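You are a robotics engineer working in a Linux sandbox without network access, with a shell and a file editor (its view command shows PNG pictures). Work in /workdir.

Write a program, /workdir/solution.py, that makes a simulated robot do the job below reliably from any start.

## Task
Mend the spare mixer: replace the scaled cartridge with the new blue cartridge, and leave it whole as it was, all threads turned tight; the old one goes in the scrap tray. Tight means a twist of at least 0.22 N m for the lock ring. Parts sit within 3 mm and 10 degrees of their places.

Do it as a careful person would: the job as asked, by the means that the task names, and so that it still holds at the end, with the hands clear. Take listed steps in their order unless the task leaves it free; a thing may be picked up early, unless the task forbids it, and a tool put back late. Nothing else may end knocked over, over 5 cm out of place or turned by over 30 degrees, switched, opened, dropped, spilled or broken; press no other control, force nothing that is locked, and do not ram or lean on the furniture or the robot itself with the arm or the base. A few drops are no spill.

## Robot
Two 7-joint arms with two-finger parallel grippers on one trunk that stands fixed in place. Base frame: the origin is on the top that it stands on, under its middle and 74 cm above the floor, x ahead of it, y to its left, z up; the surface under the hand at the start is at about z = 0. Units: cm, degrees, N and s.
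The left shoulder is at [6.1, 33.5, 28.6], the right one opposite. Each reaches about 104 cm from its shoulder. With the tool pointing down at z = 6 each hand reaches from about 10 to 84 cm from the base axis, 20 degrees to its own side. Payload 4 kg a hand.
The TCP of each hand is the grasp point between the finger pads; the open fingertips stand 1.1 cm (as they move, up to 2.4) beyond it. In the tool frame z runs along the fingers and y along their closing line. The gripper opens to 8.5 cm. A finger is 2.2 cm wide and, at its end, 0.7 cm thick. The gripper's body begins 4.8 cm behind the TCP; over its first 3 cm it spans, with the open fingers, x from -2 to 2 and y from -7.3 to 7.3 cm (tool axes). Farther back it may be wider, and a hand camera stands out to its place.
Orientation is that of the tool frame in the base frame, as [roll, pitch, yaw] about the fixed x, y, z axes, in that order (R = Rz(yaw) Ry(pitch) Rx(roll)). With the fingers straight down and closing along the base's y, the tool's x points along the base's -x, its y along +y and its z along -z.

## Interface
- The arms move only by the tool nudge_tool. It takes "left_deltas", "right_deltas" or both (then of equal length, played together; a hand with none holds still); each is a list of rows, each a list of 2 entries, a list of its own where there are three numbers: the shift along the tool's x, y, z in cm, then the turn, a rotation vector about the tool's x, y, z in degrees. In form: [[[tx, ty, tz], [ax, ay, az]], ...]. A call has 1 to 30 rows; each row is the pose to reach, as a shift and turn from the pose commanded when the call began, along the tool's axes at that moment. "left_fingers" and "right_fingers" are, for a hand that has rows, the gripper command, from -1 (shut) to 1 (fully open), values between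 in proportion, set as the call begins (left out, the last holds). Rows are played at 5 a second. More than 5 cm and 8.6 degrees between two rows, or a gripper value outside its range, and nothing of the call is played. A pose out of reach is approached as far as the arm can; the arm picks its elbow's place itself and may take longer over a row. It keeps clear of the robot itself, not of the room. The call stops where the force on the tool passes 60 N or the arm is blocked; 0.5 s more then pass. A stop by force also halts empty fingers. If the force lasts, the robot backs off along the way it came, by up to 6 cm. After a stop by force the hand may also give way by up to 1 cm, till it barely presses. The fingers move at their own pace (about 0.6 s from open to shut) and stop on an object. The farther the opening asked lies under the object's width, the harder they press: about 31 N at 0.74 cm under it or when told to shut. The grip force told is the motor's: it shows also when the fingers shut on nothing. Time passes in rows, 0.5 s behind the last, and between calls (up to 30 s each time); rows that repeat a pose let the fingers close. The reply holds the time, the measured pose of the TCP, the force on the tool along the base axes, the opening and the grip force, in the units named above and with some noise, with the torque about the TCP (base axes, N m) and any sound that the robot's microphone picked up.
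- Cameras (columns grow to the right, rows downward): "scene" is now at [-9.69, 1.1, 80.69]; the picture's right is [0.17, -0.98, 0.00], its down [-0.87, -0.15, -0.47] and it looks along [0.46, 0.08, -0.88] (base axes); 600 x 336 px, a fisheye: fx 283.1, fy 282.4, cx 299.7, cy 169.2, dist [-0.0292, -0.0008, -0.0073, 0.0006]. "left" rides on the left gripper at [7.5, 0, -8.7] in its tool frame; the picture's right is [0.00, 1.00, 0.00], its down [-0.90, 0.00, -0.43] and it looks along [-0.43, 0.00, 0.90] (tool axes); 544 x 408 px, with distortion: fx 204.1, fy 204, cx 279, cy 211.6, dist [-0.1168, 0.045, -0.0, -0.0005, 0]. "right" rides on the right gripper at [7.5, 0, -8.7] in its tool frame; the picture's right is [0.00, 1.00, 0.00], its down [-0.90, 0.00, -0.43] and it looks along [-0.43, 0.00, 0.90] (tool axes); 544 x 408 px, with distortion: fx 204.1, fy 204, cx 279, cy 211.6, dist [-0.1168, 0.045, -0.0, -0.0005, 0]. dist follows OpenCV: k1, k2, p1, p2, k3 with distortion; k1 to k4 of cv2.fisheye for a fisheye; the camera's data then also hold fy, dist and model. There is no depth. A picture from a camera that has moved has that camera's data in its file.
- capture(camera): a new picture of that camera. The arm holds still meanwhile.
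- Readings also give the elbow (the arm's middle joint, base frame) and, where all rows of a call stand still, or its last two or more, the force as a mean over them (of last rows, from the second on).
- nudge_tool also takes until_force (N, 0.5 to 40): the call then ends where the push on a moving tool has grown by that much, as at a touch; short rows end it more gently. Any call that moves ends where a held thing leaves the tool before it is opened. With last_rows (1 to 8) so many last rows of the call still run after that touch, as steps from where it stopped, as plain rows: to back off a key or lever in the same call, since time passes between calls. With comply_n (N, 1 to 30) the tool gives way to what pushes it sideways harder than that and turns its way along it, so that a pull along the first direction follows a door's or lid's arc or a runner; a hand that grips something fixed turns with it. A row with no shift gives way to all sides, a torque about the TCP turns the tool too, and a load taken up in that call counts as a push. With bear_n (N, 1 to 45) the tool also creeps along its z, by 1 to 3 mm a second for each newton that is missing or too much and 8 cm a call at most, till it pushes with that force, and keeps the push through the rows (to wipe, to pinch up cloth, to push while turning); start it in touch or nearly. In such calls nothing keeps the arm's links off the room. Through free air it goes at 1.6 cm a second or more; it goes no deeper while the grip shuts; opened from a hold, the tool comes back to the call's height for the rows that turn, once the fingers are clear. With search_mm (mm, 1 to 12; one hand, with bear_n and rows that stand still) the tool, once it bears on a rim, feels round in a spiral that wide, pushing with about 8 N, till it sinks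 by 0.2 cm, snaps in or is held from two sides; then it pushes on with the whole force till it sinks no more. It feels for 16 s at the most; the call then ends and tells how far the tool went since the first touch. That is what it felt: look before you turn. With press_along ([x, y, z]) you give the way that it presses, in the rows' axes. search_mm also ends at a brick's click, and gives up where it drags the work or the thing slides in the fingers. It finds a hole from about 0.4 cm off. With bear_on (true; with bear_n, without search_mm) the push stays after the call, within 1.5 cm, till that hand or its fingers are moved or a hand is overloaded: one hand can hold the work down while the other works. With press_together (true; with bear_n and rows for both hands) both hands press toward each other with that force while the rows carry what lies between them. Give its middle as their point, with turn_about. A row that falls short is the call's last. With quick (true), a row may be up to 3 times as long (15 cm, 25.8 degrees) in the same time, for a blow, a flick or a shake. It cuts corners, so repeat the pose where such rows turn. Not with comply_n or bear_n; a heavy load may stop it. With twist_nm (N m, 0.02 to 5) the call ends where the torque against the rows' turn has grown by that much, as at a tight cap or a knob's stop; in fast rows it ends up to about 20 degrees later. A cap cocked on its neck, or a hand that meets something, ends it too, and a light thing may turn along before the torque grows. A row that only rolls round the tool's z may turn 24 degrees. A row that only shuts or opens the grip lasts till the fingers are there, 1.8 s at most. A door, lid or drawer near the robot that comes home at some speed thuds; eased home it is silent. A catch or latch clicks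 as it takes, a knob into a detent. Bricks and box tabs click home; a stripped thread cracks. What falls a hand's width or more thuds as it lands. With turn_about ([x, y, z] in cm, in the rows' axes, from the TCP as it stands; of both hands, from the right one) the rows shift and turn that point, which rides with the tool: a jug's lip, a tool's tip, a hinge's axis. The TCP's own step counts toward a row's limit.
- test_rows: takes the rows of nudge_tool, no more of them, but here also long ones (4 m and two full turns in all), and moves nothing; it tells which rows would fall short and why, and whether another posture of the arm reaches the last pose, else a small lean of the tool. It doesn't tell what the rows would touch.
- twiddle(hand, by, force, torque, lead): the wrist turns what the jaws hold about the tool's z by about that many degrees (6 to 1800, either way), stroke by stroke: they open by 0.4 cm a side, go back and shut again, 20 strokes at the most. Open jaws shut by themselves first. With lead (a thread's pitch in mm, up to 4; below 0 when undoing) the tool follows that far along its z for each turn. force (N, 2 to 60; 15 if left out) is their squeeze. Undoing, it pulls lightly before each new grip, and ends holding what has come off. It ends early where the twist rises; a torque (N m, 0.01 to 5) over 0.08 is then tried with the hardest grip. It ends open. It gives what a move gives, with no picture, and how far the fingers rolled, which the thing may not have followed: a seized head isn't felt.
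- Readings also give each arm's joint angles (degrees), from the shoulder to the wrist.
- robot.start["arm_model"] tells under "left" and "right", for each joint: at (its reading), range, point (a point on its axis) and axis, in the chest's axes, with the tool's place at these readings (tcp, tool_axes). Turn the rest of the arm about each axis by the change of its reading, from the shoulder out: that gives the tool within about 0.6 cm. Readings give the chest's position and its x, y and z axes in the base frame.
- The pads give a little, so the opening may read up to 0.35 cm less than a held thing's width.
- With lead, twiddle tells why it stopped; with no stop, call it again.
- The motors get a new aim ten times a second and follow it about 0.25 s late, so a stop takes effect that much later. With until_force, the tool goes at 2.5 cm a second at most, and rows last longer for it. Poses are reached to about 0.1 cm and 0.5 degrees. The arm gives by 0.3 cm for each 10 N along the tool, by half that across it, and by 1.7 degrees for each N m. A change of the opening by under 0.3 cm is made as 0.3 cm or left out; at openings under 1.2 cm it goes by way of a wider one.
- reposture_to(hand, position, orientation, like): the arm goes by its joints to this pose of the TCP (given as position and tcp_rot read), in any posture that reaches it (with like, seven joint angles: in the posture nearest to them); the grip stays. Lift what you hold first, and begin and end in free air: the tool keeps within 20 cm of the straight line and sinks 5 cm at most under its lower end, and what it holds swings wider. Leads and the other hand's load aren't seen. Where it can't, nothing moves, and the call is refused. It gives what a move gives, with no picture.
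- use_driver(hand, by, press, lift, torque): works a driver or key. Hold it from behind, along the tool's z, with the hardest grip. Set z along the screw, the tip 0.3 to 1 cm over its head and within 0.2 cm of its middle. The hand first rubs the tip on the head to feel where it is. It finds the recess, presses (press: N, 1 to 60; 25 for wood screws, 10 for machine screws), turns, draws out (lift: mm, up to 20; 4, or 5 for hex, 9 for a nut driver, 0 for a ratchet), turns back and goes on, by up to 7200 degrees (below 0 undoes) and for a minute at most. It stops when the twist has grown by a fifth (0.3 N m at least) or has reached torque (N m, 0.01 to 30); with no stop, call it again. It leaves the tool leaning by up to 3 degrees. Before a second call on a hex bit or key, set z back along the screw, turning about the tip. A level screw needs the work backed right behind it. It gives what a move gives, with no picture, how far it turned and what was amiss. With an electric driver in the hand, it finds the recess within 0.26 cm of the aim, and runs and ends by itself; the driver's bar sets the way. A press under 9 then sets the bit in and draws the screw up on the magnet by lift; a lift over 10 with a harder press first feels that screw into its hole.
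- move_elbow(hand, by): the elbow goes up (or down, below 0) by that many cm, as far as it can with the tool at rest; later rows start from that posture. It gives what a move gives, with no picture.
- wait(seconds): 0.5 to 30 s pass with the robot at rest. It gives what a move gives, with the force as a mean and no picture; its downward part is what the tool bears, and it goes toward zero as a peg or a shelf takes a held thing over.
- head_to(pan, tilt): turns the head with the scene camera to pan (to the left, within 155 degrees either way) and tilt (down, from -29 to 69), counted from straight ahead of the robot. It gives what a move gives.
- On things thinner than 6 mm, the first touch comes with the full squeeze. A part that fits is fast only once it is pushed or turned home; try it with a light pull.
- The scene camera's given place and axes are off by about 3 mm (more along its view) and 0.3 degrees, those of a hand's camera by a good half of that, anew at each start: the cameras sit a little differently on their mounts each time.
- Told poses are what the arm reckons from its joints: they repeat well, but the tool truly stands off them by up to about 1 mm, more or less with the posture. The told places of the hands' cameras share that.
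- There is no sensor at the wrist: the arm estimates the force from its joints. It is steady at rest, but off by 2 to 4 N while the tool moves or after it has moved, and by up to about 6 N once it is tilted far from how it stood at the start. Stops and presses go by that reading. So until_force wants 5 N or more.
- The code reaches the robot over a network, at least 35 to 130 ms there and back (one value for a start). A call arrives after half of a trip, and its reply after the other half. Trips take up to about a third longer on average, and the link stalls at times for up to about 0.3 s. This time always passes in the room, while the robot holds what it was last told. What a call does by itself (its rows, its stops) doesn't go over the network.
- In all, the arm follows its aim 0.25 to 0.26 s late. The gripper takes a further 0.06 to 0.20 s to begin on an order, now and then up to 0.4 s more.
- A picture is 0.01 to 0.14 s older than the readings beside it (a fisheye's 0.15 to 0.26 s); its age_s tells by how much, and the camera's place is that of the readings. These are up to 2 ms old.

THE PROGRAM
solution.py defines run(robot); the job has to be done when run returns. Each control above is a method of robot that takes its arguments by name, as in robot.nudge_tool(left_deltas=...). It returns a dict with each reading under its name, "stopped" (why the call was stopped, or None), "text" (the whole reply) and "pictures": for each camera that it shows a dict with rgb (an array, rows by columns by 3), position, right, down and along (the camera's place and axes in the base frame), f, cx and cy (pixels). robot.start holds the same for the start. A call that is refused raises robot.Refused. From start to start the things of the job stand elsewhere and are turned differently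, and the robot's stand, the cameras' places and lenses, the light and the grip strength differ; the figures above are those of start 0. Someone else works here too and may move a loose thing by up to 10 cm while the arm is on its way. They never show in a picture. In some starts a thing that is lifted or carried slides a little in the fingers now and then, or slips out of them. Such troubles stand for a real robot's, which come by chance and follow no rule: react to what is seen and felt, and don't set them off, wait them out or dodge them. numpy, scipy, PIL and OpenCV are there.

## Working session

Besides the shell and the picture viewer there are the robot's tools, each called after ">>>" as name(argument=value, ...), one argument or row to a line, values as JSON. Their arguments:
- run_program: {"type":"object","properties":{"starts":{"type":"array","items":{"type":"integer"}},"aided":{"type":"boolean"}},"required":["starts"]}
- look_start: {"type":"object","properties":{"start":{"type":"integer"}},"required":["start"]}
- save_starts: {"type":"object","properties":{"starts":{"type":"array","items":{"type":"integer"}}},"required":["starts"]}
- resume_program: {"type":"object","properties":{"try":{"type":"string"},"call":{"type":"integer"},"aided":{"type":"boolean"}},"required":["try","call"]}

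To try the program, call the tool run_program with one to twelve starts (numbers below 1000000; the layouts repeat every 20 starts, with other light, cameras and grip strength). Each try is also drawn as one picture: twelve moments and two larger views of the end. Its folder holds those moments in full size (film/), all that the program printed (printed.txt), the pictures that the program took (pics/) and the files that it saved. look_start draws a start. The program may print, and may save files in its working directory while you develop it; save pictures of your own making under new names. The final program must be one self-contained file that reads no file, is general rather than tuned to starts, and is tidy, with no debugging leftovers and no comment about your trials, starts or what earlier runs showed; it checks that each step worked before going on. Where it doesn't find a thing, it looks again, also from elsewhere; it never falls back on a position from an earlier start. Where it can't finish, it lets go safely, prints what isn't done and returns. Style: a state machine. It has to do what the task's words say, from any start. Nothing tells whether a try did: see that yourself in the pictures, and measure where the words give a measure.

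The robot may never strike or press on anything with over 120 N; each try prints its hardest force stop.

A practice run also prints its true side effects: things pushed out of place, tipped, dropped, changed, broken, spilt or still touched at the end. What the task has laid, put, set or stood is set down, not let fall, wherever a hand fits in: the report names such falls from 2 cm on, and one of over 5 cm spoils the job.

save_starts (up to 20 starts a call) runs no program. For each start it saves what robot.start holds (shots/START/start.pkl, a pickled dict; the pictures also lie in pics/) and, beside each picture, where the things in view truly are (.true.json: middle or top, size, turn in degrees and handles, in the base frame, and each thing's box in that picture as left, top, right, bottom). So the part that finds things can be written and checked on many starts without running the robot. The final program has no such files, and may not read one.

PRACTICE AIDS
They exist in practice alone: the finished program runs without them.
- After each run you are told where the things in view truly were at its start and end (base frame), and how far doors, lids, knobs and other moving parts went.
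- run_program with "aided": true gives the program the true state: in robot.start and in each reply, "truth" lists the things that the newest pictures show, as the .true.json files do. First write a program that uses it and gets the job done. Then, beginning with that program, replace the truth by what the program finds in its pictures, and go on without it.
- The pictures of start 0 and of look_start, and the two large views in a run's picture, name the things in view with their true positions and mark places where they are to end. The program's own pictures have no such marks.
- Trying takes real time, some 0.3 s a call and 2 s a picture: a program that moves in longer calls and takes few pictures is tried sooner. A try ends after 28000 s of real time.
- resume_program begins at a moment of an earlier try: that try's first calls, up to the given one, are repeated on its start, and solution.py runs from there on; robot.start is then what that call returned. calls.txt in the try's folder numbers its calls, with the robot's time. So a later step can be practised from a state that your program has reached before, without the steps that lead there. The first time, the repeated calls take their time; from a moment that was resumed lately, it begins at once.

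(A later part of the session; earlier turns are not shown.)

>>> run_program(
  starts=[3352,3353,3354,3355,3356,3357,3358,3359,3360,3361,3362,3363],
)

```text
start 3352: the program ran to its end; ended at 519 s after 294 calls; force stops 0; side effects: none; picture: runs/075_start3352/film.png
truly, at the start (base frame, cm): blue cartridge middle [33.8, 22.9, 4.4], turned -60.0 degrees; dome cover middle [35.1, -6.5, 15.3], turned -90.0 degrees; mixer handle middle [35.1, -3.1, 18.5], turned -90.0 degrees; mixer scrap top [39.6, -24.5, 1.4], turned -90.0 degrees; spare mixer middle [35.1, -1.6, 8.1], turned -90.0 degrees; scrap tray middle [39.6, -24.5, 2.3], turned -90.0 degrees; mixer parts board middle [33.6, -4.0, 0.5], turned -90.0 degrees; tidy tray middle [56.6, -19.0, 78.2], turned -90.0 degrees; mixer leaflet middle [58.5, -31.6, 13.3], turned -91.0 degrees; tidy parts board middle [59.1, -19.0, 78.7], turned -90.0 degrees
truly, at the end (base frame, cm): dome cover middle [35.1, -6.5, 15.3], turned -91.0 degrees; mixer handle middle [35.1, -3.1, 18.5], turned -90.0 degrees; scaled cartridge middle [39.6, -24.8, 4.8], turned -90.0 degrees; mixer scrap top [39.6, -24.5, 1.4], turned -90.0 degrees; spare mixer middle [35.1, -1.7, 8.1], turned -90.0 degrees; mixer parts board middle [33.6, -4.0, 0.5], turned -90.0 degrees; mixer leaflet middle [58.5, -31.6, 13.3], turned -91.0 degrees; scrap tray middle [39.6, -24.5, 2.3], turned -90.0 degrees
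The mixer is mended.

start 3353: the program ran to its end; ended at 502 s after 292 calls; force stops 0; side effects: none; picture: runs/075_start3353/film.png
truly, at the start (base frame, cm): blue cartridge middle [30.0, 28.3, 4.4], turned 145.0 degrees; dome cover middle [35.1, -1.5, 15.3], turned -90.0 degrees; mixer handle middle [35.1, 1.9, 18.5], turned -90.0 degrees; mixer scrap top [39.6, -19.5, 1.4], turned -90.0 degrees; spare mixer middle [35.1, 3.4, 8.1], turned -90.0 degrees; mixer parts board middle [33.6, 1.0, 0.5], turned -90.0 degrees; scrap tray middle [39.6, -19.5, 2.3], turned -90.0 degrees; tidy tray middle [56.6, -14.0, 78.2], turned -90.0 degrees; tidy parts board middle [59.1, -14.0, 78.7], turned -90.0 degrees; sponge cradle middle [53.1, -34.0, 79.1], turned -95.0 degrees
truly, at the end (base frame, cm): dome cover middle [35.1, -1.6, 15.3], turned -91.0 degrees; mixer handle middle [35.1, 1.8, 18.5], turned -90.0 degrees; scaled cartridge middle [39.6, -19.7, 4.8], turned -90.0 degrees; mixer scrap top [39.6, -19.6, 1.4], turned -90.0 degrees; spare mixer middle [35.1, 3.2, 8.1], turned -90.0 degrees; mixer leaflet middle [59.5, -34.1, 13.3], turned -88.0 degrees; mixer parts board middle [33.6, 0.9, 0.5], turned -90.0 degrees; scrap tray middle [39.6, -19.6, 2.3], turned -90.0 degrees
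The mixer is mended.

start 3354: the program ran to its end; ended at 519 s after 288 calls; force stops 0; side effects: none; picture: runs/075_start3354/film.png
truly, at the start (base frame, cm): blue cartridge middle [31.4, 18.3, 4.4], turned 126.0 degrees; dome cover middle [30.1, -6.5, 15.3], turned -90.0 degrees; mixer handle middle [30.1, -3.1, 18.5], turned -90.0 degrees; mixer scrap top [34.6, -24.5, 1.4], turned -90.0 degrees; spare mixer middle [30.1, -1.6, 8.1], turned -90.0 degrees; mixer leaflet middle [55.5, -35.7, 13.3], turned -96.0 degrees; mixer parts board middle [28.6, -4.0, 0.5], turned -90.0 degrees; scrap tray middle [34.6, -24.5, 2.3], turned -90.0 degrees; tidy parts board middle [54.1, -19.0, 78.7], turned -90.0 degrees
truly, at the end (base frame, cm): dome cover middle [30.0, -6.5, 15.3], turned -90.0 degrees; mixer handle middle [30.1, -3.1, 18.5], turned -90.0 degrees; scaled cartridge middle [34.7, -24.8, 4.8], turned -90.0 degrees; mixer scrap top [34.6, -24.5, 1.4], turned -90.0 degrees; spare mixer middle [30.0, -1.6, 8.1], turned -90.0 degrees; mixer parts board middle [28.6, -4.0, 0.5], turned -90.0 degrees; mixer leaflet middle [55.5, -35.7, 13.3], turned -96.0 degrees; scrap tray middle [34.6, -24.5, 2.3], turned -90.0 degrees
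The mixer is mended.

start 3355: the program ran to its end; ended at 511 s after 297 calls; force stops 0; side effects: none; picture: runs/075_start3355/film.png
truly, at the start (base frame, cm): blue cartridge middle [35.5, 35.0, 4.4], turned 178.0 degrees; dome cover middle [35.1, 8.5, 15.3], turned -90.0 degrees; mixer handle middle [35.1, 11.9, 18.5], turned -90.0 degrees; mixer scrap top [39.6, -9.5, 1.4], turned -90.0 degrees; spare mixer middle [35.1, 13.4, 8.1], turned -90.0 degrees; scrap tray middle [39.6, -9.5, 2.3], turned -90.0 degrees; tidy tray middle [56.6, -4.0, 78.2], turned -90.0 degrees; tidy parts board middle [59.1, -4.0, 78.7], turned -90.0 degrees; mixer parts board middle [33.6, 11.0, 0.5], turned -90.0 degrees; mixer leaflet middle [62.2, -22.9, 13.3], turned -93.0 degrees
truly, at the end (base frame, cm): dome cover middle [35.1, 8.5, 15.3], turned -90.0 degrees; mixer handle middle [35.1, 11.9, 18.5], turned -90.0 degrees; scaled cartridge middle [39.8, -9.6, 4.8], turned -90.0 degrees; mixer scrap top [39.6, -9.5, 1.4], turned -90.0 degrees; spare mixer middle [35.1, 13.3, 8.1], turned -90.0 degrees; mixer parts board middle [33.6, 11.0, 0.5], turned -90.0 degrees; mixer leaflet middle [62.2, -22.9, 13.3], turned -93.0 degrees; scrap tray middle [39.6, -9.5, 2.3], turned -90.0 degrees
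The mixer is mended.

start 3356: the program ran to its end; ended at 502 s after 297 calls; force stops 0; side effects: none; picture: runs/075_start3356/film.png
truly, at the start (base frame, cm): blue cartridge middle [35.3, 21.1, 4.4], turned -25.0 degrees; dome cover middle [35.1, -6.5, 15.3], turned -90.0 degrees; mixer handle middle [35.1, -3.1, 18.5], turned -90.0 degrees; mixer scrap top [39.6, -24.5, 1.4], turned -90.0 degrees; mixer leaflet middle [61.9, -24.2, 13.3], turned -90.0 degrees; scrap tray middle [39.6, -24.5, 2.3], turned -90.0 degrees; spare mixer middle [35.1, -1.6, 8.1], turned -90.0 degrees; mixer parts board middle [33.6, -4.0, 0.5], turned -90.0 degrees; tidy parts board middle [59.1, -19.0, 78.7], turned -90.0 degrees; tidy tray middle [56.6, -19.0, 78.2], turned -90.0 degrees; sponge cradle middle [53.1, -39.0, 79.1], turned -95.0 degrees
truly, at the end (base frame, cm): dome cover middle [35.1, -6.5, 15.3], turned -90.0 degrees; mixer handle middle [35.0, -3.1, 18.5], turned -89.0 degrees; scaled cartridge middle [39.7, -24.7, 4.8], turned -91.0 degrees; mixer scrap top [39.6, -24.5, 1.4], turned -90.0 degrees; spare mixer middle [35.1, -1.7, 8.1], turned -90.0 degrees; mixer parts board middle [33.6, -4.0, 0.5], turned -90.0 degrees; scrap tray middle [39.6, -24.5, 2.3], turned -90.0 degrees; mixer leaflet middle [61.9, -24.2, 13.3], turned -90.0 degrees
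The mixer is mended.

start 3357: the program ran to its end; ended at 511 s after 308 calls; force stops 0; side effects: none; picture: runs/075_start3357/film.png
truly, at the start (base frame, cm): blue cartridge middle [28.3, 23.0, 4.4], turned -158.0 degrees; dome cover middle [30.1, -6.5, 15.3], turned -90.0 degrees; mixer handle middle [30.1, -3.1, 18.5], turned -90.0 degrees; mixer scrap top [34.6, -24.5, 1.4], turned -90.0 degrees; mixer leaflet middle [55.1, -24.5, 13.3], turned -89.0 degrees; scrap tray middle [34.6, -24.5, 2.3], turned -90.0 degrees; spare mixer middle [30.1, -1.6, 8.1], turned -90.0 degrees; mixer parts board middle [28.6, -4.0, 0.5], turned -90.0 degrees
truly, at the end (base frame, cm): dome cover middle [30.1, -6.5, 15.3], turned -89.0 degrees; mixer handle middle [30.0, -3.1, 18.5], turned -88.0 degrees; scaled cartridge middle [34.5, -24.7, 4.8], turned -91.0 degrees; mixer scrap top [34.6, -24.5, 1.4], turned -90.0 degrees; spare mixer middle [30.1, -1.6, 8.1], turned -90.0 degrees; mixer parts board middle [28.6, -3.9, 0.5], turned -90.0 degrees; scrap tray middle [34.6, -24.5, 2.3], turned -90.0 degrees; mixer leaflet middle [55.1, -24.5, 13.3], turned -89.0 degrees
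The mixer is mended.

start 3358: the program ran to its end; ended at 526 s after 304 calls; force stops 0; side effects: none; picture: runs/075_start3358/film.png
truly, at the start (base frame, cm): blue cartridge middle [25.2, 15.7, 4.4], turned -150.0 degrees; dome cover middle [30.1, -6.5, 15.3], turned -90.0 degrees; mixer handle middle [30.1, -3.1, 18.5], turned -90.0 degrees; mixer scrap top [34.6, -24.5, 1.4], turned -90.0 degrees; spare mixer middle [30.1, -1.6, 8.1], turned -90.0 degrees; mixer parts board middle [28.6, -4.0, 0.5], turned -90.0 degrees; tidy tray middle [51.6, -19.0, 78.2], turned -90.0 degrees; tidy parts board middle [54.1, -19.0, 78.7], turned -90.0 degrees; scrap tray middle [34.6, -24.5, 2.3], turned -90.0 degrees; sponge cradle middle [48.1, -39.0, 79.1], turned -95.0 degrees
truly, at the end (base frame, cm): dome cover middle [30.1, -6.6, 15.3], turned -94.0 degrees; mixer handle middle [30.1, -3.2, 18.5], turned -90.0 degrees; scaled cartridge middle [34.7, -24.8, 4.8], turned -90.0 degrees; mixer scrap top [34.6, -24.5, 1.4], turned -90.0 degrees; spare mixer middle [30.1, -1.7, 8.1], turned -90.0 degrees; mixer parts board middle [28.6, -4.0, 0.5], turned -90.0 degrees; mixer leaflet middle [55.3, -38.5, 13.3], turned -85.0 degrees; scrap tray middle [34.6, -24.5, 2.3], turned -90.0 degrees
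The mixer is mended.

start 3359: the program ran to its end; ended at 526 s after 296 calls; force stops 0; side effects: none; picture: runs/075_start3359/film.png
truly, at the start (base frame, cm): blue cartridge middle [37.0, 25.5, 4.4], turned -17.0 degrees; dome cover middle [35.1, -1.5, 15.3], turned -90.0 degrees; mixer handle middle [35.1, 1.9, 18.5], turned -90.0 degrees; mixer scrap top [39.6, -19.5, 1.4], turned -90.0 degrees; scrap tray middle [39.6, -19.5, 2.3], turned -90.0 degrees; mixer leaflet middle [61.1, -27.1, 13.3], turned -90.0 degrees; spare mixer middle [35.1, 3.4, 8.1], turned -90.0 degrees; mixer parts board middle [33.6, 1.0, 0.5], turned -90.0 degrees
truly, at the end (base frame, cm): dome cover middle [35.1, -1.5, 15.3], turned -92.0 degrees; mixer handle middle [35.1, 1.9, 18.5], turned -90.0 degrees; scaled cartridge middle [39.6, -19.7, 4.8], turned -90.0 degrees; mixer scrap top [39.6, -19.5, 1.4], turned -90.0 degrees; spare mixer middle [35.1, 3.3, 8.1], turned -90.0 degrees; mixer parts board middle [33.6, 1.0, 0.5], turned -90.0 degrees; mixer leaflet middle [61.1, -27.1, 13.3], turned -90.0 degrees; scrap tray middle [39.6, -19.5, 2.3], turned -90.0 degrees
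The mixer is mended.

start 3360: the program ran to its end; ended at 510 s after 299 calls; force stops 0; side effects: none; picture: runs/075_start3360/film.png
truly, at the start (base frame, cm): blue cartridge middle [33.1, 24.2, 4.4], turned 158.0 degrees; dome cover middle [30.1, -1.5, 15.3], turned -90.0 degrees; mixer handle middle [30.1, 1.9, 18.5], turned -90.0 degrees; mixer scrap top [34.6, -19.5, 1.4], turned -90.0 degrees; mixer leaflet middle [54.4, -22.8, 13.3], turned -90.0 degrees; scrap tray middle [34.6, -19.5, 2.3], turned -90.0 degrees; spare mixer middle [30.1, 3.4, 8.1], turned -90.0 degrees; tidy parts board middle [54.1, -14.0, 78.7], turned -90.0 degrees; mixer parts board middle [28.6, 1.0, 0.5], turned -90.0 degrees
truly, at the end (base frame, cm): dome cover middle [30.1, -1.5, 15.3], turned -93.0 degrees; mixer handle middle [30.0, 1.8, 18.5], turned -89.0 degrees; scaled cartridge middle [34.7, -19.7, 4.8], turned -90.0 degrees; mixer scrap top [34.6, -19.5, 1.4], turned -90.0 degrees; spare mixer middle [30.1, 3.3, 8.1], turned -90.0 degrees; mixer parts board middle [28.6, 1.0, 0.5], turned -90.0 degrees; mixer leaflet middle [54.4, -22.8, 13.3], turned -90.0 degrees; scrap tray middle [34.6, -19.5, 2.3], turned -90.0 degrees
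The mixer is mended.

start 3361: the program ran to its end; ended at 1030 s after 652 calls; force stops 0; side effects: none; picture: runs/075_start3361/film.png
truly, at the start (base frame, cm): blue cartridge middle [34.6, 26.5, 4.4], turned -15.0 degrees; dome cover middle [35.1, -1.5, 15.3], turned -90.0 degrees; mixer handle middle [35.1, 1.9, 18.5], turned -90.0 degrees; mixer scrap top [39.6, -19.5, 1.4], turned -90.0 degrees; spare mixer middle [35.1, 3.4, 8.1], turned -90.0 degrees; tidy tray middle [56.6, -14.0, 78.2], turned -90.0 degrees; tidy parts board middle [59.1, -14.0, 78.7], turned -90.0 degrees; scrap tray middle [39.6, -19.5, 2.3], turned -90.0 degrees; square flask middle [54.6, 6.0, 83.0], turned -84.0 degrees; mixer parts board middle [33.6, 1.0, 0.5], turned -90.0 degrees; mixer leaflet middle [62.1, -22.8, 13.3], turned -93.0 degrees
truly, at the end (base frame, cm): dome cover middle [35.1, -1.5, 15.3], turned -90.0 degrees; mixer handle middle [35.0, 1.9, 18.5], turned -89.0 degrees; scaled cartridge middle [39.6, -19.7, 4.8], turned -91.0 degrees; mixer scrap top [39.6, -19.5, 1.4], turned -90.0 degrees; spare mixer middle [35.1, 3.3, 8.1], turned -90.0 degrees; mixer parts board middle [33.6, 1.0, 0.5], turned -90.0 degrees; scrap tray middle [39.6, -19.5, 2.3], turned -90.0 degrees; mixer leaflet middle [62.1, -22.8, 13.3], turned -93.0 degrees
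put_on: the handle has slipped
put_on: the handle has slipped
put_on: the handle does not go on
The mixer is mended.

start 3362: the program ran to its end; ended at 514 s after 306 calls; force stops 0; side effects: none; picture: runs/075_start3362/film.png
truly, at the start (base frame, cm): blue cartridge middle [33.8, 27.4, 4.4], turned 116.0 degrees; dome cover middle [35.1, 3.5, 15.3], turned -90.0 degrees; mixer handle middle [35.1, 6.9, 18.5], turned -90.0 degrees; mixer scrap top [39.6, -14.5, 1.4], turned -90.0 degrees; spare mixer middle [35.1, 8.4, 8.1], turned -90.0 degrees; mixer parts board middle [33.6, 6.0, 0.5], turned -90.0 degrees; tidy tray middle [56.6, -9.0, 78.2], turned -90.0 degrees; tidy parts board middle [59.1, -9.0, 78.7], turned -90.0 degrees; sponge cradle middle [53.1, -29.0, 79.1], turned -95.0 degrees; scrap tray middle [39.6, -14.5, 2.3], turned -90.0 degrees
truly, at the end (base frame, cm): dome cover middle [35.1, 3.5, 15.3], turned -91.0 degrees; mixer handle middle [35.1, 6.8, 18.5], turned -90.0 degrees; scaled cartridge middle [39.7, -14.6, 4.8], turned -90.0 degrees; mixer scrap top [39.6, -14.5, 1.4], turned -90.0 degrees; spare mixer middle [35.1, 8.3, 8.1], turned -90.0 degrees; mixer parts board middle [33.6, 6.0, 0.5], turned -90.0 degrees; mixer leaflet middle [62.1, -25.9, 13.3], turned -88.0 degrees; scrap tray middle [39.6, -14.5, 2.3], turned -90.0 degrees
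The mixer is mended.

start 3363: the program ran to its end; ended at 512 s after 295 calls; force stops 0; side effects: none; picture: runs/075_start3363/film.png
truly, at the start (base frame, cm): blue cartridge middle [34.8, 23.9, 4.4], turned 114.0 degrees; dome cover middle [35.1, -1.5, 15.3], turned -90.0 degrees; mixer handle middle [35.1, 1.9, 18.5], turned -90.0 degrees; mixer scrap top [39.6, -19.5, 1.4], turned -90.0 degrees; mixer leaflet middle [61.1, -18.0, 13.3], turned -90.0 degrees; scrap tray middle [39.6, -19.5, 2.3], turned -90.0 degrees; spare mixer middle [35.1, 3.4, 8.1], turned -90.0 degrees; mixer parts board middle [33.6, 1.0, 0.5], turned -90.0 degrees
truly, at the end (base frame, cm): dome cover middle [35.1, -1.5, 15.3], turned -90.0 degrees; mixer handle middle [35.1, 1.9, 18.5], turned -90.0 degrees; scaled cartridge middle [39.7, -19.6, 4.8], turned -90.0 degrees; mixer scrap top [39.6, -19.5, 1.4], turned -90.0 degrees; spare mixer middle [35.1, 3.3, 8.1], turned -90.0 degrees; mixer parts board middle [33.6, 1.0, 0.5], turned -90.0 degrees; scrap tray middle [39.6, -19.5, 2.3], turned -90.0 degrees; mixer leaflet middle [61.1, -18.0, 13.3], turned -90.0 degrees
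The mixer is mended.
```

```bash
cd /workdir; python3 - <<'E'
import cv2,glob,numpy as np,json
d='/workdir/runs/075_start3361/pics/'
fs=sorted(glob.glob(d+'*_left.png'))
print(len(fs),[f[-12:-9] for f in fs])
fs=[f for f in fs if int(f[-12:-9])>300]
ims=[]
for f in fs:
    im=cv2.resize(cv2.imread(f)[:300,70:470],None,fx=0.55,fy=0.55,interpolation=cv2.INTER_AREA); cv2.putText(im,f[-12:-9],(3,14),0,0.5,(0,0,255),2); ims.append(im)
while len(ims)%9: ims.append(0*ims[0])
cv2.imwrite('/workdir/dev/tmp_a.png',np.vstack([np.hstack(ims[i:i+9]) for i in range(0,len(ims),9)]))
E
```

```text
90 ['000', '008', '011', '015', '018', '022', '049', '073', '130', '133', '154', '157', '161', '164', '167', '170', '174', '187', '197', '200', '204', '208', '221', '271', '274', '277', '280', '291', '301', '304', '307', '309', '318', '322', '325', '329', '333', '337', '343', '372', '375', '378', '382', '386', '390', '442', '445', '448', '452', '459', '462', '467', '493', '496', '499', '503', '508', '512', '517', '521', '528', '531', '536', '538', '547', '550', '553', '557', '562', '566', '572', '576', '580', '583', '587', '589', '638', '641', '644', '648', '652', '656', '661', '665', '669', '673', '677', '680', '693', '702']
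```

View /workdir/dev/tmp_a.png

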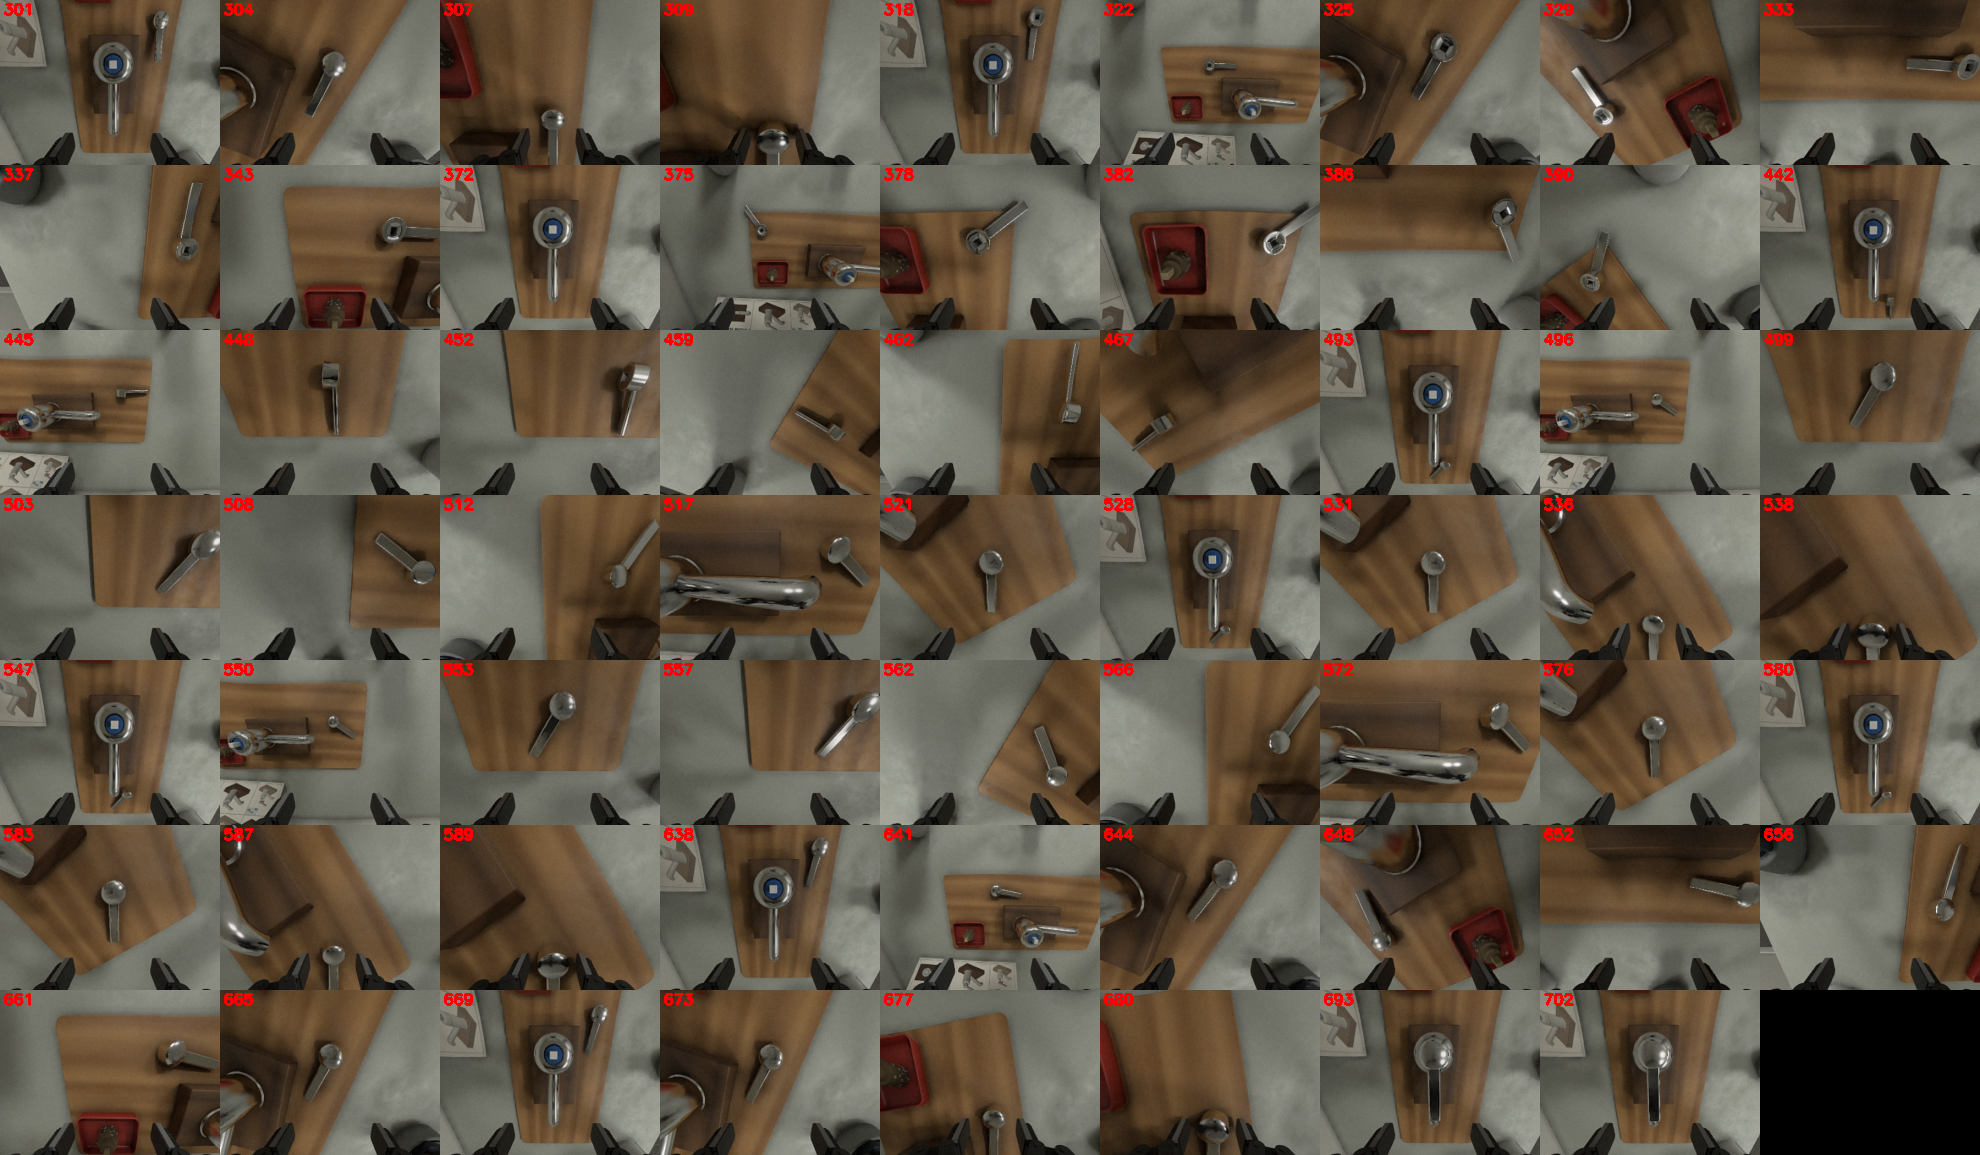

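>>> run_program(
  starts=[3364,3365,3366,3367,3368,3369,3370,3371,3372,3373,3374,3375],
)

```text
start 3364: the program ran to its end; ended at 570 s after 345 calls; force stops 0; side effects: none; picture: runs/076_start3364/film.png
truly, at the start (base frame, cm): blue cartridge middle [28.3, 18.4, 4.4], turned 142.0 degrees; dome cover middle [30.1, -6.5, 15.3], turned -90.0 degrees; mixer handle middle [30.1, -3.1, 18.5], turned -90.0 degrees; mixer scrap top [34.6, -24.5, 1.4], turned -90.0 degrees; mixer leaflet middle [56.2, -25.7, 13.3], turned -95.0 degrees; spare mixer middle [30.1, -1.6, 8.1], turned -90.0 degrees; scrap tray middle [34.6, -24.5, 2.3], turned -90.0 degrees; mixer parts board middle [28.6, -4.0, 0.5], turned -90.0 degrees; tidy parts board middle [54.1, -19.0, 78.7], turned -90.0 degrees; tidy tray middle [51.6, -19.0, 78.2], turned -90.0 degrees
truly, at the end (base frame, cm): dome cover middle [30.1, -6.5, 15.3], turned -93.0 degrees; mixer handle middle [30.0, -3.1, 18.5], turned -89.0 degrees; scaled cartridge middle [34.5, -24.8, 4.8], turned -90.0 degrees; mixer scrap top [34.6, -24.5, 1.4], turned -90.0 degrees; spare mixer middle [30.0, -1.7, 8.1], turned -90.0 degrees; mixer parts board middle [28.6, -4.0, 0.5], turned -90.0 degrees; scrap tray middle [34.6, -24.5, 2.3], turned -90.0 degrees; mixer leaflet middle [56.2, -25.7, 13.3], turned -95.0 degrees
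put_on: the lock ring has slipped
The mixer is mended.

start 3365: the program ran to its end; ended at 508 s after 286 calls; force stops 0; side effects: none; picture: runs/076_start3365/film.png
truly, at the start (base frame, cm): blue cartridge middle [36.4, 20.8, 4.4], turned -119.0 degrees; dome cover middle [35.1, -6.5, 15.3], turned -90.0 degrees; mixer handle middle [35.1, -3.1, 18.5], turned -90.0 degrees; mixer scrap top [39.6, -24.5, 1.4], turned -90.0 degrees; mixer leaflet middle [61.1, -27.2, 13.3], turned -95.0 degrees; scrap tray middle [39.6, -24.5, 2.3], turned -90.0 degrees; spare mixer middle [35.1, -1.6, 8.1], turned -90.0 degrees; mixer parts board middle [33.6, -4.0, 0.5], turned -90.0 degrees; tidy parts board middle [59.1, -19.0, 78.7], turned -90.0 degrees
truly, at the end (base frame, cm): dome cover middle [35.1, -6.5, 15.3], turned -90.0 degrees; mixer handle middle [35.1, -3.1, 18.5], turned -90.0 degrees; scaled cartridge middle [39.7, -24.7, 4.8], turned -90.0 degrees; mixer scrap top [39.6, -24.5, 1.4], turned -90.0 degrees; spare mixer middle [35.1, -1.7, 8.1], turned -90.0 degrees; mixer parts board middle [33.6, -4.0, 0.5], turned -90.0 degrees; scrap tray middle [39.6, -24.5, 2.3], turned -90.0 degrees; mixer leaflet middle [61.1, -27.2, 13.3], turned -95.0 degrees
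The mixer is mended.

start 3366: the program ran to its end; ended at 601 s after 342 calls; force stops 0; side effects: none; picture: runs/076_start3366/film.png
truly, at the start (base frame, cm): blue cartridge middle [28.0, 23.4, 4.4], turned 165.0 degrees; dome cover middle [30.1, -1.5, 15.3], turned -90.0 degrees; mixer handle middle [30.1, 1.9, 18.5], turned -90.0 degrees; mixer scrap top [34.6, -19.5, 1.4], turned -90.0 degrees; mixer leaflet middle [55.7, -32.7, 13.3], turned -87.0 degrees; spare mixer middle [30.1, 3.4, 8.1], turned -90.0 degrees; scrap tray middle [34.6, -19.5, 2.3], turned -90.0 degrees; mixer parts board middle [28.6, 1.0, 0.5], turned -90.0 degrees; tidy parts board middle [54.1, -14.0, 78.7], turned -90.0 degrees; tidy tray middle [51.6, -14.0, 78.2], turned -90.0 degrees
truly, at the end (base frame, cm): dome cover middle [30.4, -1.1, 15.3], turned -86.0 degrees; mixer handle middle [29.9, 2.3, 18.5], turned -81.0 degrees; scaled cartridge middle [34.5, -19.5, 4.8], turned -82.0 degrees; mixer scrap top [34.5, -19.4, 1.4], turned -90.0 degrees; spare mixer middle [29.6, 3.7, 8.1], turned -81.0 degrees; mixer parts board middle [28.5, 1.1, 0.5], turned -90.0 degrees; mixer leaflet middle [55.7, -32.7, 13.3], turned -87.0 degrees; scrap tray middle [34.5, -19.4, 2.3], turned -90.0 degrees
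unscrew: the ring does not come off
The mixer is mended.

start 3367: the program ran to its end; ended at 522 s after 307 calls; force stops 0; side effects: none; picture: runs/076_start3367/film.png
truly, at the start (base frame, cm): blue cartridge middle [34.6, 20.3, 4.4], turned 50.0 degrees; dome cover middle [35.1, -6.5, 15.3], turned -90.0 degrees; mixer handle middle [35.1, -3.1, 18.5], turned -90.0 degrees; mixer scrap top [39.6, -24.5, 1.4], turned -90.0 degrees; spare mixer middle [35.1, -1.6, 8.1], turned -90.0 degrees; mixer leaflet middle [59.8, -28.9, 13.3], turned -89.0 degrees; mixer parts board middle [33.6, -4.0, 0.5], turned -90.0 degrees; scrap tray middle [39.6, -24.5, 2.3], turned -90.0 degrees; sponge cradle middle [53.1, -39.0, 79.1], turned -95.0 degrees; tidy parts board middle [59.1, -19.0, 78.7], turned -90.0 degrees; tidy tray middle [56.6, -19.0, 78.2], turned -90.0 degrees
truly, at the end (base frame, cm): dome cover middle [35.1, -6.5, 15.3], turned -91.0 degrees; mixer handle middle [35.1, -3.1, 18.5], turned -91.0 degrees; scaled cartridge middle [39.6, -24.6, 4.8], turned -90.0 degrees; mixer scrap top [39.6, -24.5, 1.4], turned -90.0 degrees; spare mixer middle [35.1, -1.7, 8.1], turned -90.0 degrees; mixer parts board middle [33.6, -4.0, 0.5], turned -90.0 degrees; mixer leaflet middle [59.8, -28.9, 13.3], turned -89.0 degrees; scrap tray middle [39.6, -24.5, 2.3], turned -90.0 degrees
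The mixer is mended.

start 3368: the program ran to its end; ended at 548 s after 307 calls; force stops 0; side effects: none; picture: runs/076_start3368/film.png
truly, at the start (base frame, cm): blue cartridge middle [27.1, 34.0, 4.4], turned 1.0 degrees; dome cover middle [30.1, 8.5, 15.3], turned -90.0 degrees; mixer handle middle [30.1, 11.9, 18.5], turned -90.0 degrees; mixer scrap top [34.6, -9.5, 1.4], turned -90.0 degrees; spare mixer middle [30.1, 13.4, 8.1], turned -90.0 degrees; mixer leaflet middle [54.9, -13.5, 13.3], turned -90.0 degrees; scrap tray middle [34.6, -9.5, 2.3], turned -90.0 degrees; mixer parts board middle [28.6, 11.0, 0.5], turned -90.0 degrees
truly, at the end (base frame, cm): dome cover middle [30.1, 8.5, 15.3], turned -90.0 degrees; mixer handle middle [30.2, 11.9, 18.5], turned -91.0 degrees; scaled cartridge middle [34.7, -9.7, 4.8], turned -90.0 degrees; mixer scrap top [34.6, -9.5, 1.4], turned -90.0 degrees; spare mixer middle [30.1, 13.3, 8.1], turned -90.0 degrees; mixer parts board middle [28.6, 11.0, 0.5], turned -90.0 degrees; mixer leaflet middle [54.9, -13.5, 13.3], turned -90.0 degrees; scrap tray middle [34.6, -9.5, 2.3], turned -90.0 degrees
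The mixer is mended.

start 3369: the program ran to its end; ended at 511 s after 289 calls; force stops 0; side effects: none; picture: runs/076_start3369/film.png
truly, at the start (base frame, cm): blue cartridge middle [26.0, 17.8, 4.4], turned 86.0 degrees; dome cover middle [30.1, -6.5, 15.3], turned -90.0 degrees; mixer handle middle [30.1, -3.1, 18.5], turned -90.0 degrees; mixer scrap top [34.6, -24.5, 1.4], turned -90.0 degrees; mixer leaflet middle [55.0, -25.1, 13.3], turned -87.0 degrees; spare mixer middle [30.1, -1.6, 8.1], turned -90.0 degrees; scrap tray middle [34.6, -24.5, 2.3], turned -90.0 degrees; mixer parts board middle [28.6, -4.0, 0.5], turned -90.0 degrees
truly, at the end (base frame, cm): dome cover middle [30.1, -6.5, 15.3], turned -90.0 degrees; mixer handle middle [29.9, -3.1, 18.5], turned -88.0 degrees; scaled cartridge middle [34.5, -24.7, 4.8], turned -90.0 degrees; mixer scrap top [34.6, -24.5, 1.4], turned -90.0 degrees; spare mixer middle [30.1, -1.7, 8.1], turned -90.0 degrees; mixer parts board middle [28.6, -4.0, 0.5], turned -90.0 degrees; scrap tray middle [34.6, -24.5, 2.3], turned -90.0 degrees; mixer leaflet middle [55.0, -25.1, 13.3], turned -87.0 degrees
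The mixer is mended.

start 3370: the program ran to its end; ended at 519 s after 314 calls; force stops 0; side effects: none; picture: runs/076_start3370/film.png
truly, at the start (base frame, cm): blue cartridge middle [30.0, 28.0, 4.4], turned -21.0 degrees; dome cover middle [30.1, 3.5, 15.3], turned -90.0 degrees; mixer handle middle [30.1, 6.9, 18.5], turned -90.0 degrees; mixer scrap top [34.6, -14.5, 1.4], turned -90.0 degrees; mixer leaflet middle [56.1, -14.1, 13.3], turned -96.0 degrees; scrap tray middle [34.6, -14.5, 2.3], turned -90.0 degrees; spare mixer middle [30.1, 8.4, 8.1], turned -90.0 degrees; mixer parts board middle [28.6, 6.0, 0.5], turned -90.0 degrees; tidy parts board middle [54.1, -9.0, 78.7], turned -90.0 degrees; tidy tray middle [51.6, -9.0, 78.2], turned -90.0 degrees
truly, at the end (base frame, cm): dome cover middle [30.1, 3.5, 15.3], turned -91.0 degrees; mixer handle middle [30.2, 6.9, 18.5], turned -92.0 degrees; scaled cartridge middle [34.6, -14.6, 4.8], turned -90.0 degrees; mixer scrap top [34.6, -14.5, 1.4], turned -90.0 degrees; spare mixer middle [30.1, 8.3, 8.1], turned -90.0 degrees; mixer parts board middle [28.6, 6.0, 0.5], turned -90.0 degrees; scrap tray middle [34.6, -14.5, 2.3], turned -90.0 degrees; mixer leaflet middle [56.1, -14.1, 13.3], turned -96.0 degrees
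The mixer is mended.

start 3371: the program ran to its end; ended at 512 s after 294 calls; force stops 0; side effects: none; picture: runs/076_start3371/film.png
truly, at the start (base frame, cm): blue cartridge middle [33.0, 21.7, 4.4], turned 98.0 degrees; dome cover middle [35.1, -1.5, 15.3], turned -90.0 degrees; mixer handle middle [35.1, 1.9, 18.5], turned -90.0 degrees; mixer scrap top [39.6, -19.5, 1.4], turned -90.0 degrees; spare mixer middle [35.1, 3.4, 8.1], turned -90.0 degrees; scrap tray middle [39.6, -19.5, 2.3], turned -90.0 degrees; mixer parts board middle [33.6, 1.0, 0.5], turned -90.0 degrees; mixer leaflet middle [61.1, -23.2, 13.3], turned -95.0 degrees
truly, at the end (base frame, cm): dome cover middle [35.1, -1.5, 15.3], turned -90.0 degrees; mixer handle middle [35.1, 1.9, 18.5], turned -90.0 degrees; scaled cartridge middle [39.7, -19.6, 4.8], turned -91.0 degrees; mixer scrap top [39.6, -19.5, 1.4], turned -90.0 degrees; spare mixer middle [35.1, 3.3, 8.1], turned -90.0 degrees; mixer parts board middle [33.6, 1.0, 0.5], turned -90.0 degrees; scrap tray middle [39.6, -19.5, 2.3], turned -90.0 degrees; mixer leaflet middle [61.1, -23.2, 13.3], turned -95.0 degrees
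The mixer is mended.

start 3372: the program ran to its end; ended at 492 s after 286 calls; force stops 0; side effects: none; picture: runs/076_start3372/film.png
truly, at the start (base frame, cm): blue cartridge middle [33.8, 22.9, 4.4], turned -60.0 degrees; dome cover middle [35.1, -6.5, 15.3], turned -90.0 degrees; mixer handle middle [35.1, -3.1, 18.5], turned -90.0 degrees; mixer scrap top [39.6, -24.5, 1.4], turned -90.0 degrees; spare mixer middle [35.1, -1.6, 8.1], turned -90.0 degrees; scrap tray middle [39.6, -24.5, 2.3], turned -90.0 degrees; mixer parts board middle [33.6, -4.0, 0.5], turned -90.0 degrees; mixer leaflet middle [58.5, -31.6, 13.3], turned -91.0 degrees; tidy tray middle [56.6, -19.0, 78.2], turned -90.0 degrees; tidy parts board middle [59.1, -19.0, 78.7], turned -90.0 degrees
truly, at the end (base frame, cm): dome cover middle [35.1, -6.5, 15.3], turned -91.0 degrees; mixer handle middle [35.1, -3.1, 18.5], turned -89.0 degrees; scaled cartridge middle [39.6, -24.8, 4.8], turned -91.0 degrees; mixer scrap top [39.6, -24.5, 1.4], turned -90.0 degrees; spare mixer middle [35.1, -1.7, 8.1], turned -90.0 degrees; mixer parts board middle [33.6, -4.0, 0.5], turned -90.0 degrees; mixer leaflet middle [58.5, -31.6, 13.3], turned -91.0 degrees; scrap tray middle [39.6, -24.5, 2.3], turned -90.0 degrees
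The mixer is mended.

start 3373: the program ran to its end; ended at 524 s after 310 calls; force stops 0; side effects: none; picture: runs/076_start3373/film.png
truly, at the start (base frame, cm): blue cartridge middle [30.0, 28.3, 4.4], turned 145.0 degrees; dome cover middle [35.1, -1.5, 15.3], turned -90.0 degrees; mixer handle middle [35.1, 1.9, 18.5], turned -90.0 degrees; mixer scrap top [39.6, -19.5, 1.4], turned -90.0 degrees; spare mixer middle [35.1, 3.4, 8.1], turned -90.0 degrees; tidy tray middle [56.6, -14.0, 78.2], turned -90.0 degrees; tidy parts board middle [59.1, -14.0, 78.7], turned -90.0 degrees; mixer parts board middle [33.6, 1.0, 0.5], turned -90.0 degrees; sponge cradle middle [53.1, -34.0, 79.1], turned -95.0 degrees; scrap tray middle [39.6, -19.5, 2.3], turned -90.0 degrees
truly, at the end (base frame, cm): dome cover middle [35.1, -1.5, 15.3], turned -90.0 degrees; mixer handle middle [35.0, 1.9, 18.5], turned -89.0 degrees; scaled cartridge middle [39.7, -19.7, 4.8], turned -91.0 degrees; mixer scrap top [39.6, -19.5, 1.4], turned -90.0 degrees; spare mixer middle [35.1, 3.3, 8.1], turned -90.0 degrees; mixer parts board middle [33.6, 1.0, 0.5], turned -90.0 degrees; mixer leaflet middle [59.5, -34.1, 13.3], turned -88.0 degrees; scrap tray middle [39.6, -19.5, 2.3], turned -90.0 degrees
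The mixer is mended.

start 3374: the program ran to its end; ended at 521 s after 310 calls; force stops 0; side effects: none; picture: runs/076_start3374/film.png
truly, at the start (base frame, cm): blue cartridge middle [31.4, 18.3, 4.4], turned 126.0 degrees; dome cover middle [30.1, -6.5, 15.3], turned -90.0 degrees; mixer handle middle [30.1, -3.1, 18.5], turned -90.0 degrees; mixer scrap top [34.6, -24.5, 1.4], turned -90.0 degrees; spare mixer middle [30.1, -1.6, 8.1], turned -90.0 degrees; mixer parts board middle [28.6, -4.0, 0.5], turned -90.0 degrees; tidy tray middle [51.6, -19.0, 78.2], turned -90.0 degrees; tidy parts board middle [54.1, -19.0, 78.7], turned -90.0 degrees; scrap tray middle [34.6, -24.5, 2.3], turned -90.0 degrees; sponge cradle middle [48.1, -39.0, 79.1], turned -95.0 degrees; mixer leaflet middle [55.5, -35.7, 13.3], turned -96.0 degrees
truly, at the end (base frame, cm): dome cover middle [30.2, -6.5, 15.3], turned -93.0 degrees; mixer handle middle [30.1, -3.1, 18.5], turned -90.0 degrees; scaled cartridge middle [34.8, -24.7, 4.8], turned -90.0 degrees; mixer scrap top [34.6, -24.5, 1.4], turned -90.0 degrees; spare mixer middle [30.1, -1.6, 8.1], turned -89.0 degrees; mixer parts board middle [28.6, -4.0, 0.5], turned -90.0 degrees; mixer leaflet middle [55.5, -35.7, 13.3], turned -96.0 degrees; scrap tray middle [34.6, -24.5, 2.3], turned -90.0 degrees
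The mixer is mended.

start 3375: the program ran to its end; ended at 526 s after 305 calls; force stops 0; side effects: none; picture: runs/076_start3375/film.png
truly, at the start (base frame, cm): blue cartridge middle [35.4, 35.0, 4.4], turned 178.0 degrees; dome cover middle [35.1, 8.5, 15.3], turned -90.0 degrees; mixer handle middle [35.1, 11.9, 18.5], turned -90.0 degrees; mixer scrap top [39.6, -9.5, 1.4], turned -90.0 degrees; spare mixer middle [35.1, 13.4, 8.1], turned -90.0 degrees; tidy tray middle [56.6, -4.0, 78.2], turned -90.0 degrees; tidy parts board middle [59.1, -4.0, 78.7], turned -90.0 degrees; mixer parts board middle [33.6, 11.0, 0.5], turned -90.0 degrees; scrap tray middle [39.6, -9.5, 2.3], turned -90.0 degrees; sponge cradle middle [53.1, -24.0, 79.1], turned -95.0 degrees
truly, at the end (base frame, cm): dome cover middle [35.1, 8.5, 15.3], turned -90.0 degrees; mixer handle middle [35.1, 11.9, 18.5], turned -90.0 degrees; scaled cartridge middle [39.7, -9.8, 4.8], turned -90.0 degrees; mixer scrap top [39.6, -9.5, 1.4], turned -90.0 degrees; spare mixer middle [35.1, 13.3, 8.1], turned -90.0 degrees; mixer parts board middle [33.6, 11.0, 0.5], turned -90.0 degrees; mixer leaflet middle [62.2, -22.8, 13.3], turned -93.0 degrees; scrap tray middle [39.6, -9.5, 2.3], turned -90.0 degrees
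The mixer is mended.
```

```bash
cd /workdir; sed -n 50,110p runs/076_start3366/calls.txt | awk '{printf "%s:%s:%s ", $1,$2,substr($4,1,4)} END{print ""}' | fold -w 220; cat dev/sol.py > solution.py; sed 's/^# ======================= dev wrapper.*/LIMIT = 150/' dev/wrap.py >> solution.py; python3 - <<'E'
import cv2,glob,numpy as np,json
d='/workdir/runs/076_start3366/pics/'
fs=sorted(glob.glob(d+'*_left.png'))
print([f[-12:-9] for f in fs])
fs=fs[5:13]
ims=[]
for f in fs:
    im=cv2.imread(f)[:300,70:470].copy(); cv2.putText(im,f[-12:-9],(3,14),0,0.5,(0,0,255),2); ims.append(im)
cv2.imwrite('/workdir/dev/tmp_a.png',np.vstack([np.hstack(ims[i:i+4]) for i in range(0,len(ims),4)]))
E
```

```text
50:70.7:nudg 51:71.0:test 52:75.8:nudg 53:80.8:nudg 54:81.9:nudg 55:83.3:nudg 56:84.5:nudg 57:84.5:test 58:85.5:nudg 59:88.7:nudg 60:88.7:capt 61:90.3:nudg 62:91.3:nudg 63:95.8:nudg 64:97.0:nudg 65:98.2:nudg 66:101.4:nud
g 67:104.1:nudg 68:105.7:nudg 69:106.9:nudg 70:110.7:nudg 71:112.0:nudg 72:115.8:nudg 73:117.4:nudg 74:123.1:nudg 75:124.5:nudg 76:128.4:nudg 77:129.3:nudg 78:130.7:nudg 79:134.8:nudg 80:136.3:nudg 81:140.2:nudg 82:141.7
:nudg 83:146.1:nudg 84:148.0:nudg 85:151.8:nudg 86:153.2:nudg 87:157.3:nudg 88:159.8:nudg 89:161.4:nudg 90:163.9:nudg 91:167.7:nudg 92:168.7:nudg 93:170.3:nudg 94:171.3:nudg 95:172.4:nudg 96:173.3:nudg 97:174.4:nudg 98:1
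75.5:nudg 99:176.5:nudg 100:177.5:nudg 101:178.7:nudg 102:179.6:nudg 103:180.8:nudg 104:182.4:nudg 105:183.7:nudg 106:185.1:nudg 107:186.2:nudg 108:187.8:nudg 109:190.4:move 110:193.5:repo 
['000', '008', '011', '015', '018', '022', '049', '073', '138', '185', '188', '209', '212', '215', '218', '221', '224', '236', '246', '249', '252', '257', '269', '321', '325', '328', '330', '340', '351', '354', '357', '362', '373', '382']
```

View /workdir/dev/tmp_a.png

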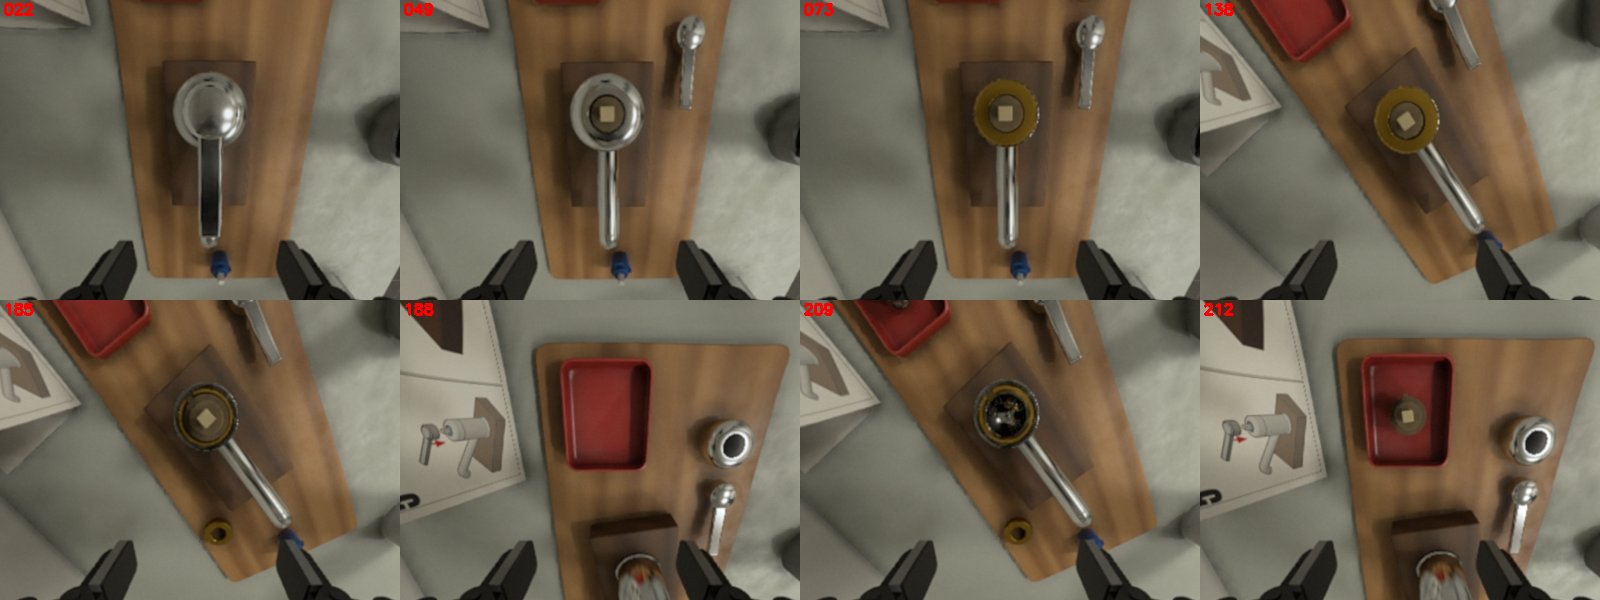

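>>> run_program(
  starts=[3366],
  aided=true,
)

```text
start 3366: the program ran to its end; ended at 257 s after 150 calls; force stops 0; side effects: none; picture: runs/077_start3366/film.png
truly, at the start (base frame, cm): blue cartridge middle [28.0, 23.4, 4.4], turned 165.0 degrees; dome cover middle [30.1, -1.5, 15.3], turned -90.0 degrees; mixer handle middle [30.1, 1.9, 18.5], turned -90.0 degrees; mixer scrap top [34.6, -19.5, 1.4], turned -90.0 degrees; mixer leaflet middle [55.7, -32.7, 13.3], turned -87.0 degrees; spare mixer middle [30.1, 3.4, 8.1], turned -90.0 degrees; scrap tray middle [34.6, -19.5, 2.3], turned -90.0 degrees; mixer parts board middle [28.6, 1.0, 0.5], turned -90.0 degrees; tidy parts board middle [54.1, -14.0, 78.7], turned -90.0 degrees; tidy tray middle [51.6, -14.0, 78.2], turned -90.0 degrees
truly, at the end (base frame, cm): blue cartridge middle [30.1, -1.6, 15.2], turned -89.0 degrees; lock ring middle [37.9, 17.4, 1.9], turned 51.0 degrees; dome cover middle [20.9, -17.3, 2.5], turned -90.0 degrees; mixer handle middle [19.9, -7.3, 2.5], turned -90.0 degrees; scaled cartridge middle [34.6, -19.7, 4.8], turned -90.0 degrees; mixer scrap top [34.6, -19.5, 1.4], turned -90.0 degrees; spare mixer middle [30.1, 3.4, 8.1], turned -90.0 degrees; mixer parts board middle [28.6, 1.0, 0.5], turned -90.0 degrees; scrap tray middle [34.6, -19.5, 2.3], turned -90.0 degrees; mixer leaflet middle [55.7, -32.7, 13.3], turned -87.0 degrees
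ion.py", line 1329, in move
    stopped = self.arm.follow(goals, **options)
  File "solution.py", line 722, in follow
    if self.play(self.rows(poses[first:first + 30]), **options):
       ~~~~~~~~~^^^^^^^^^^^^^^^^^^^^^^^^^^^^^^^^^^^^^^^^^^^^^^^
  File "solution.py", line 714, in play
    self.reply = self.robot.nudge_tool(**options)
                 ~~~~~~~~~~~~~~~~~~~~~^^^^^^^^^^^
  File "solution.py", line 1635, in g
    if s.n > globals().get('LIMIT', 900): raise RuntimeError('call limit')
                                          ^^^^^^^^^^^^^^^^^^^^^^^^^^^^^^^^
RuntimeError: call limit
```

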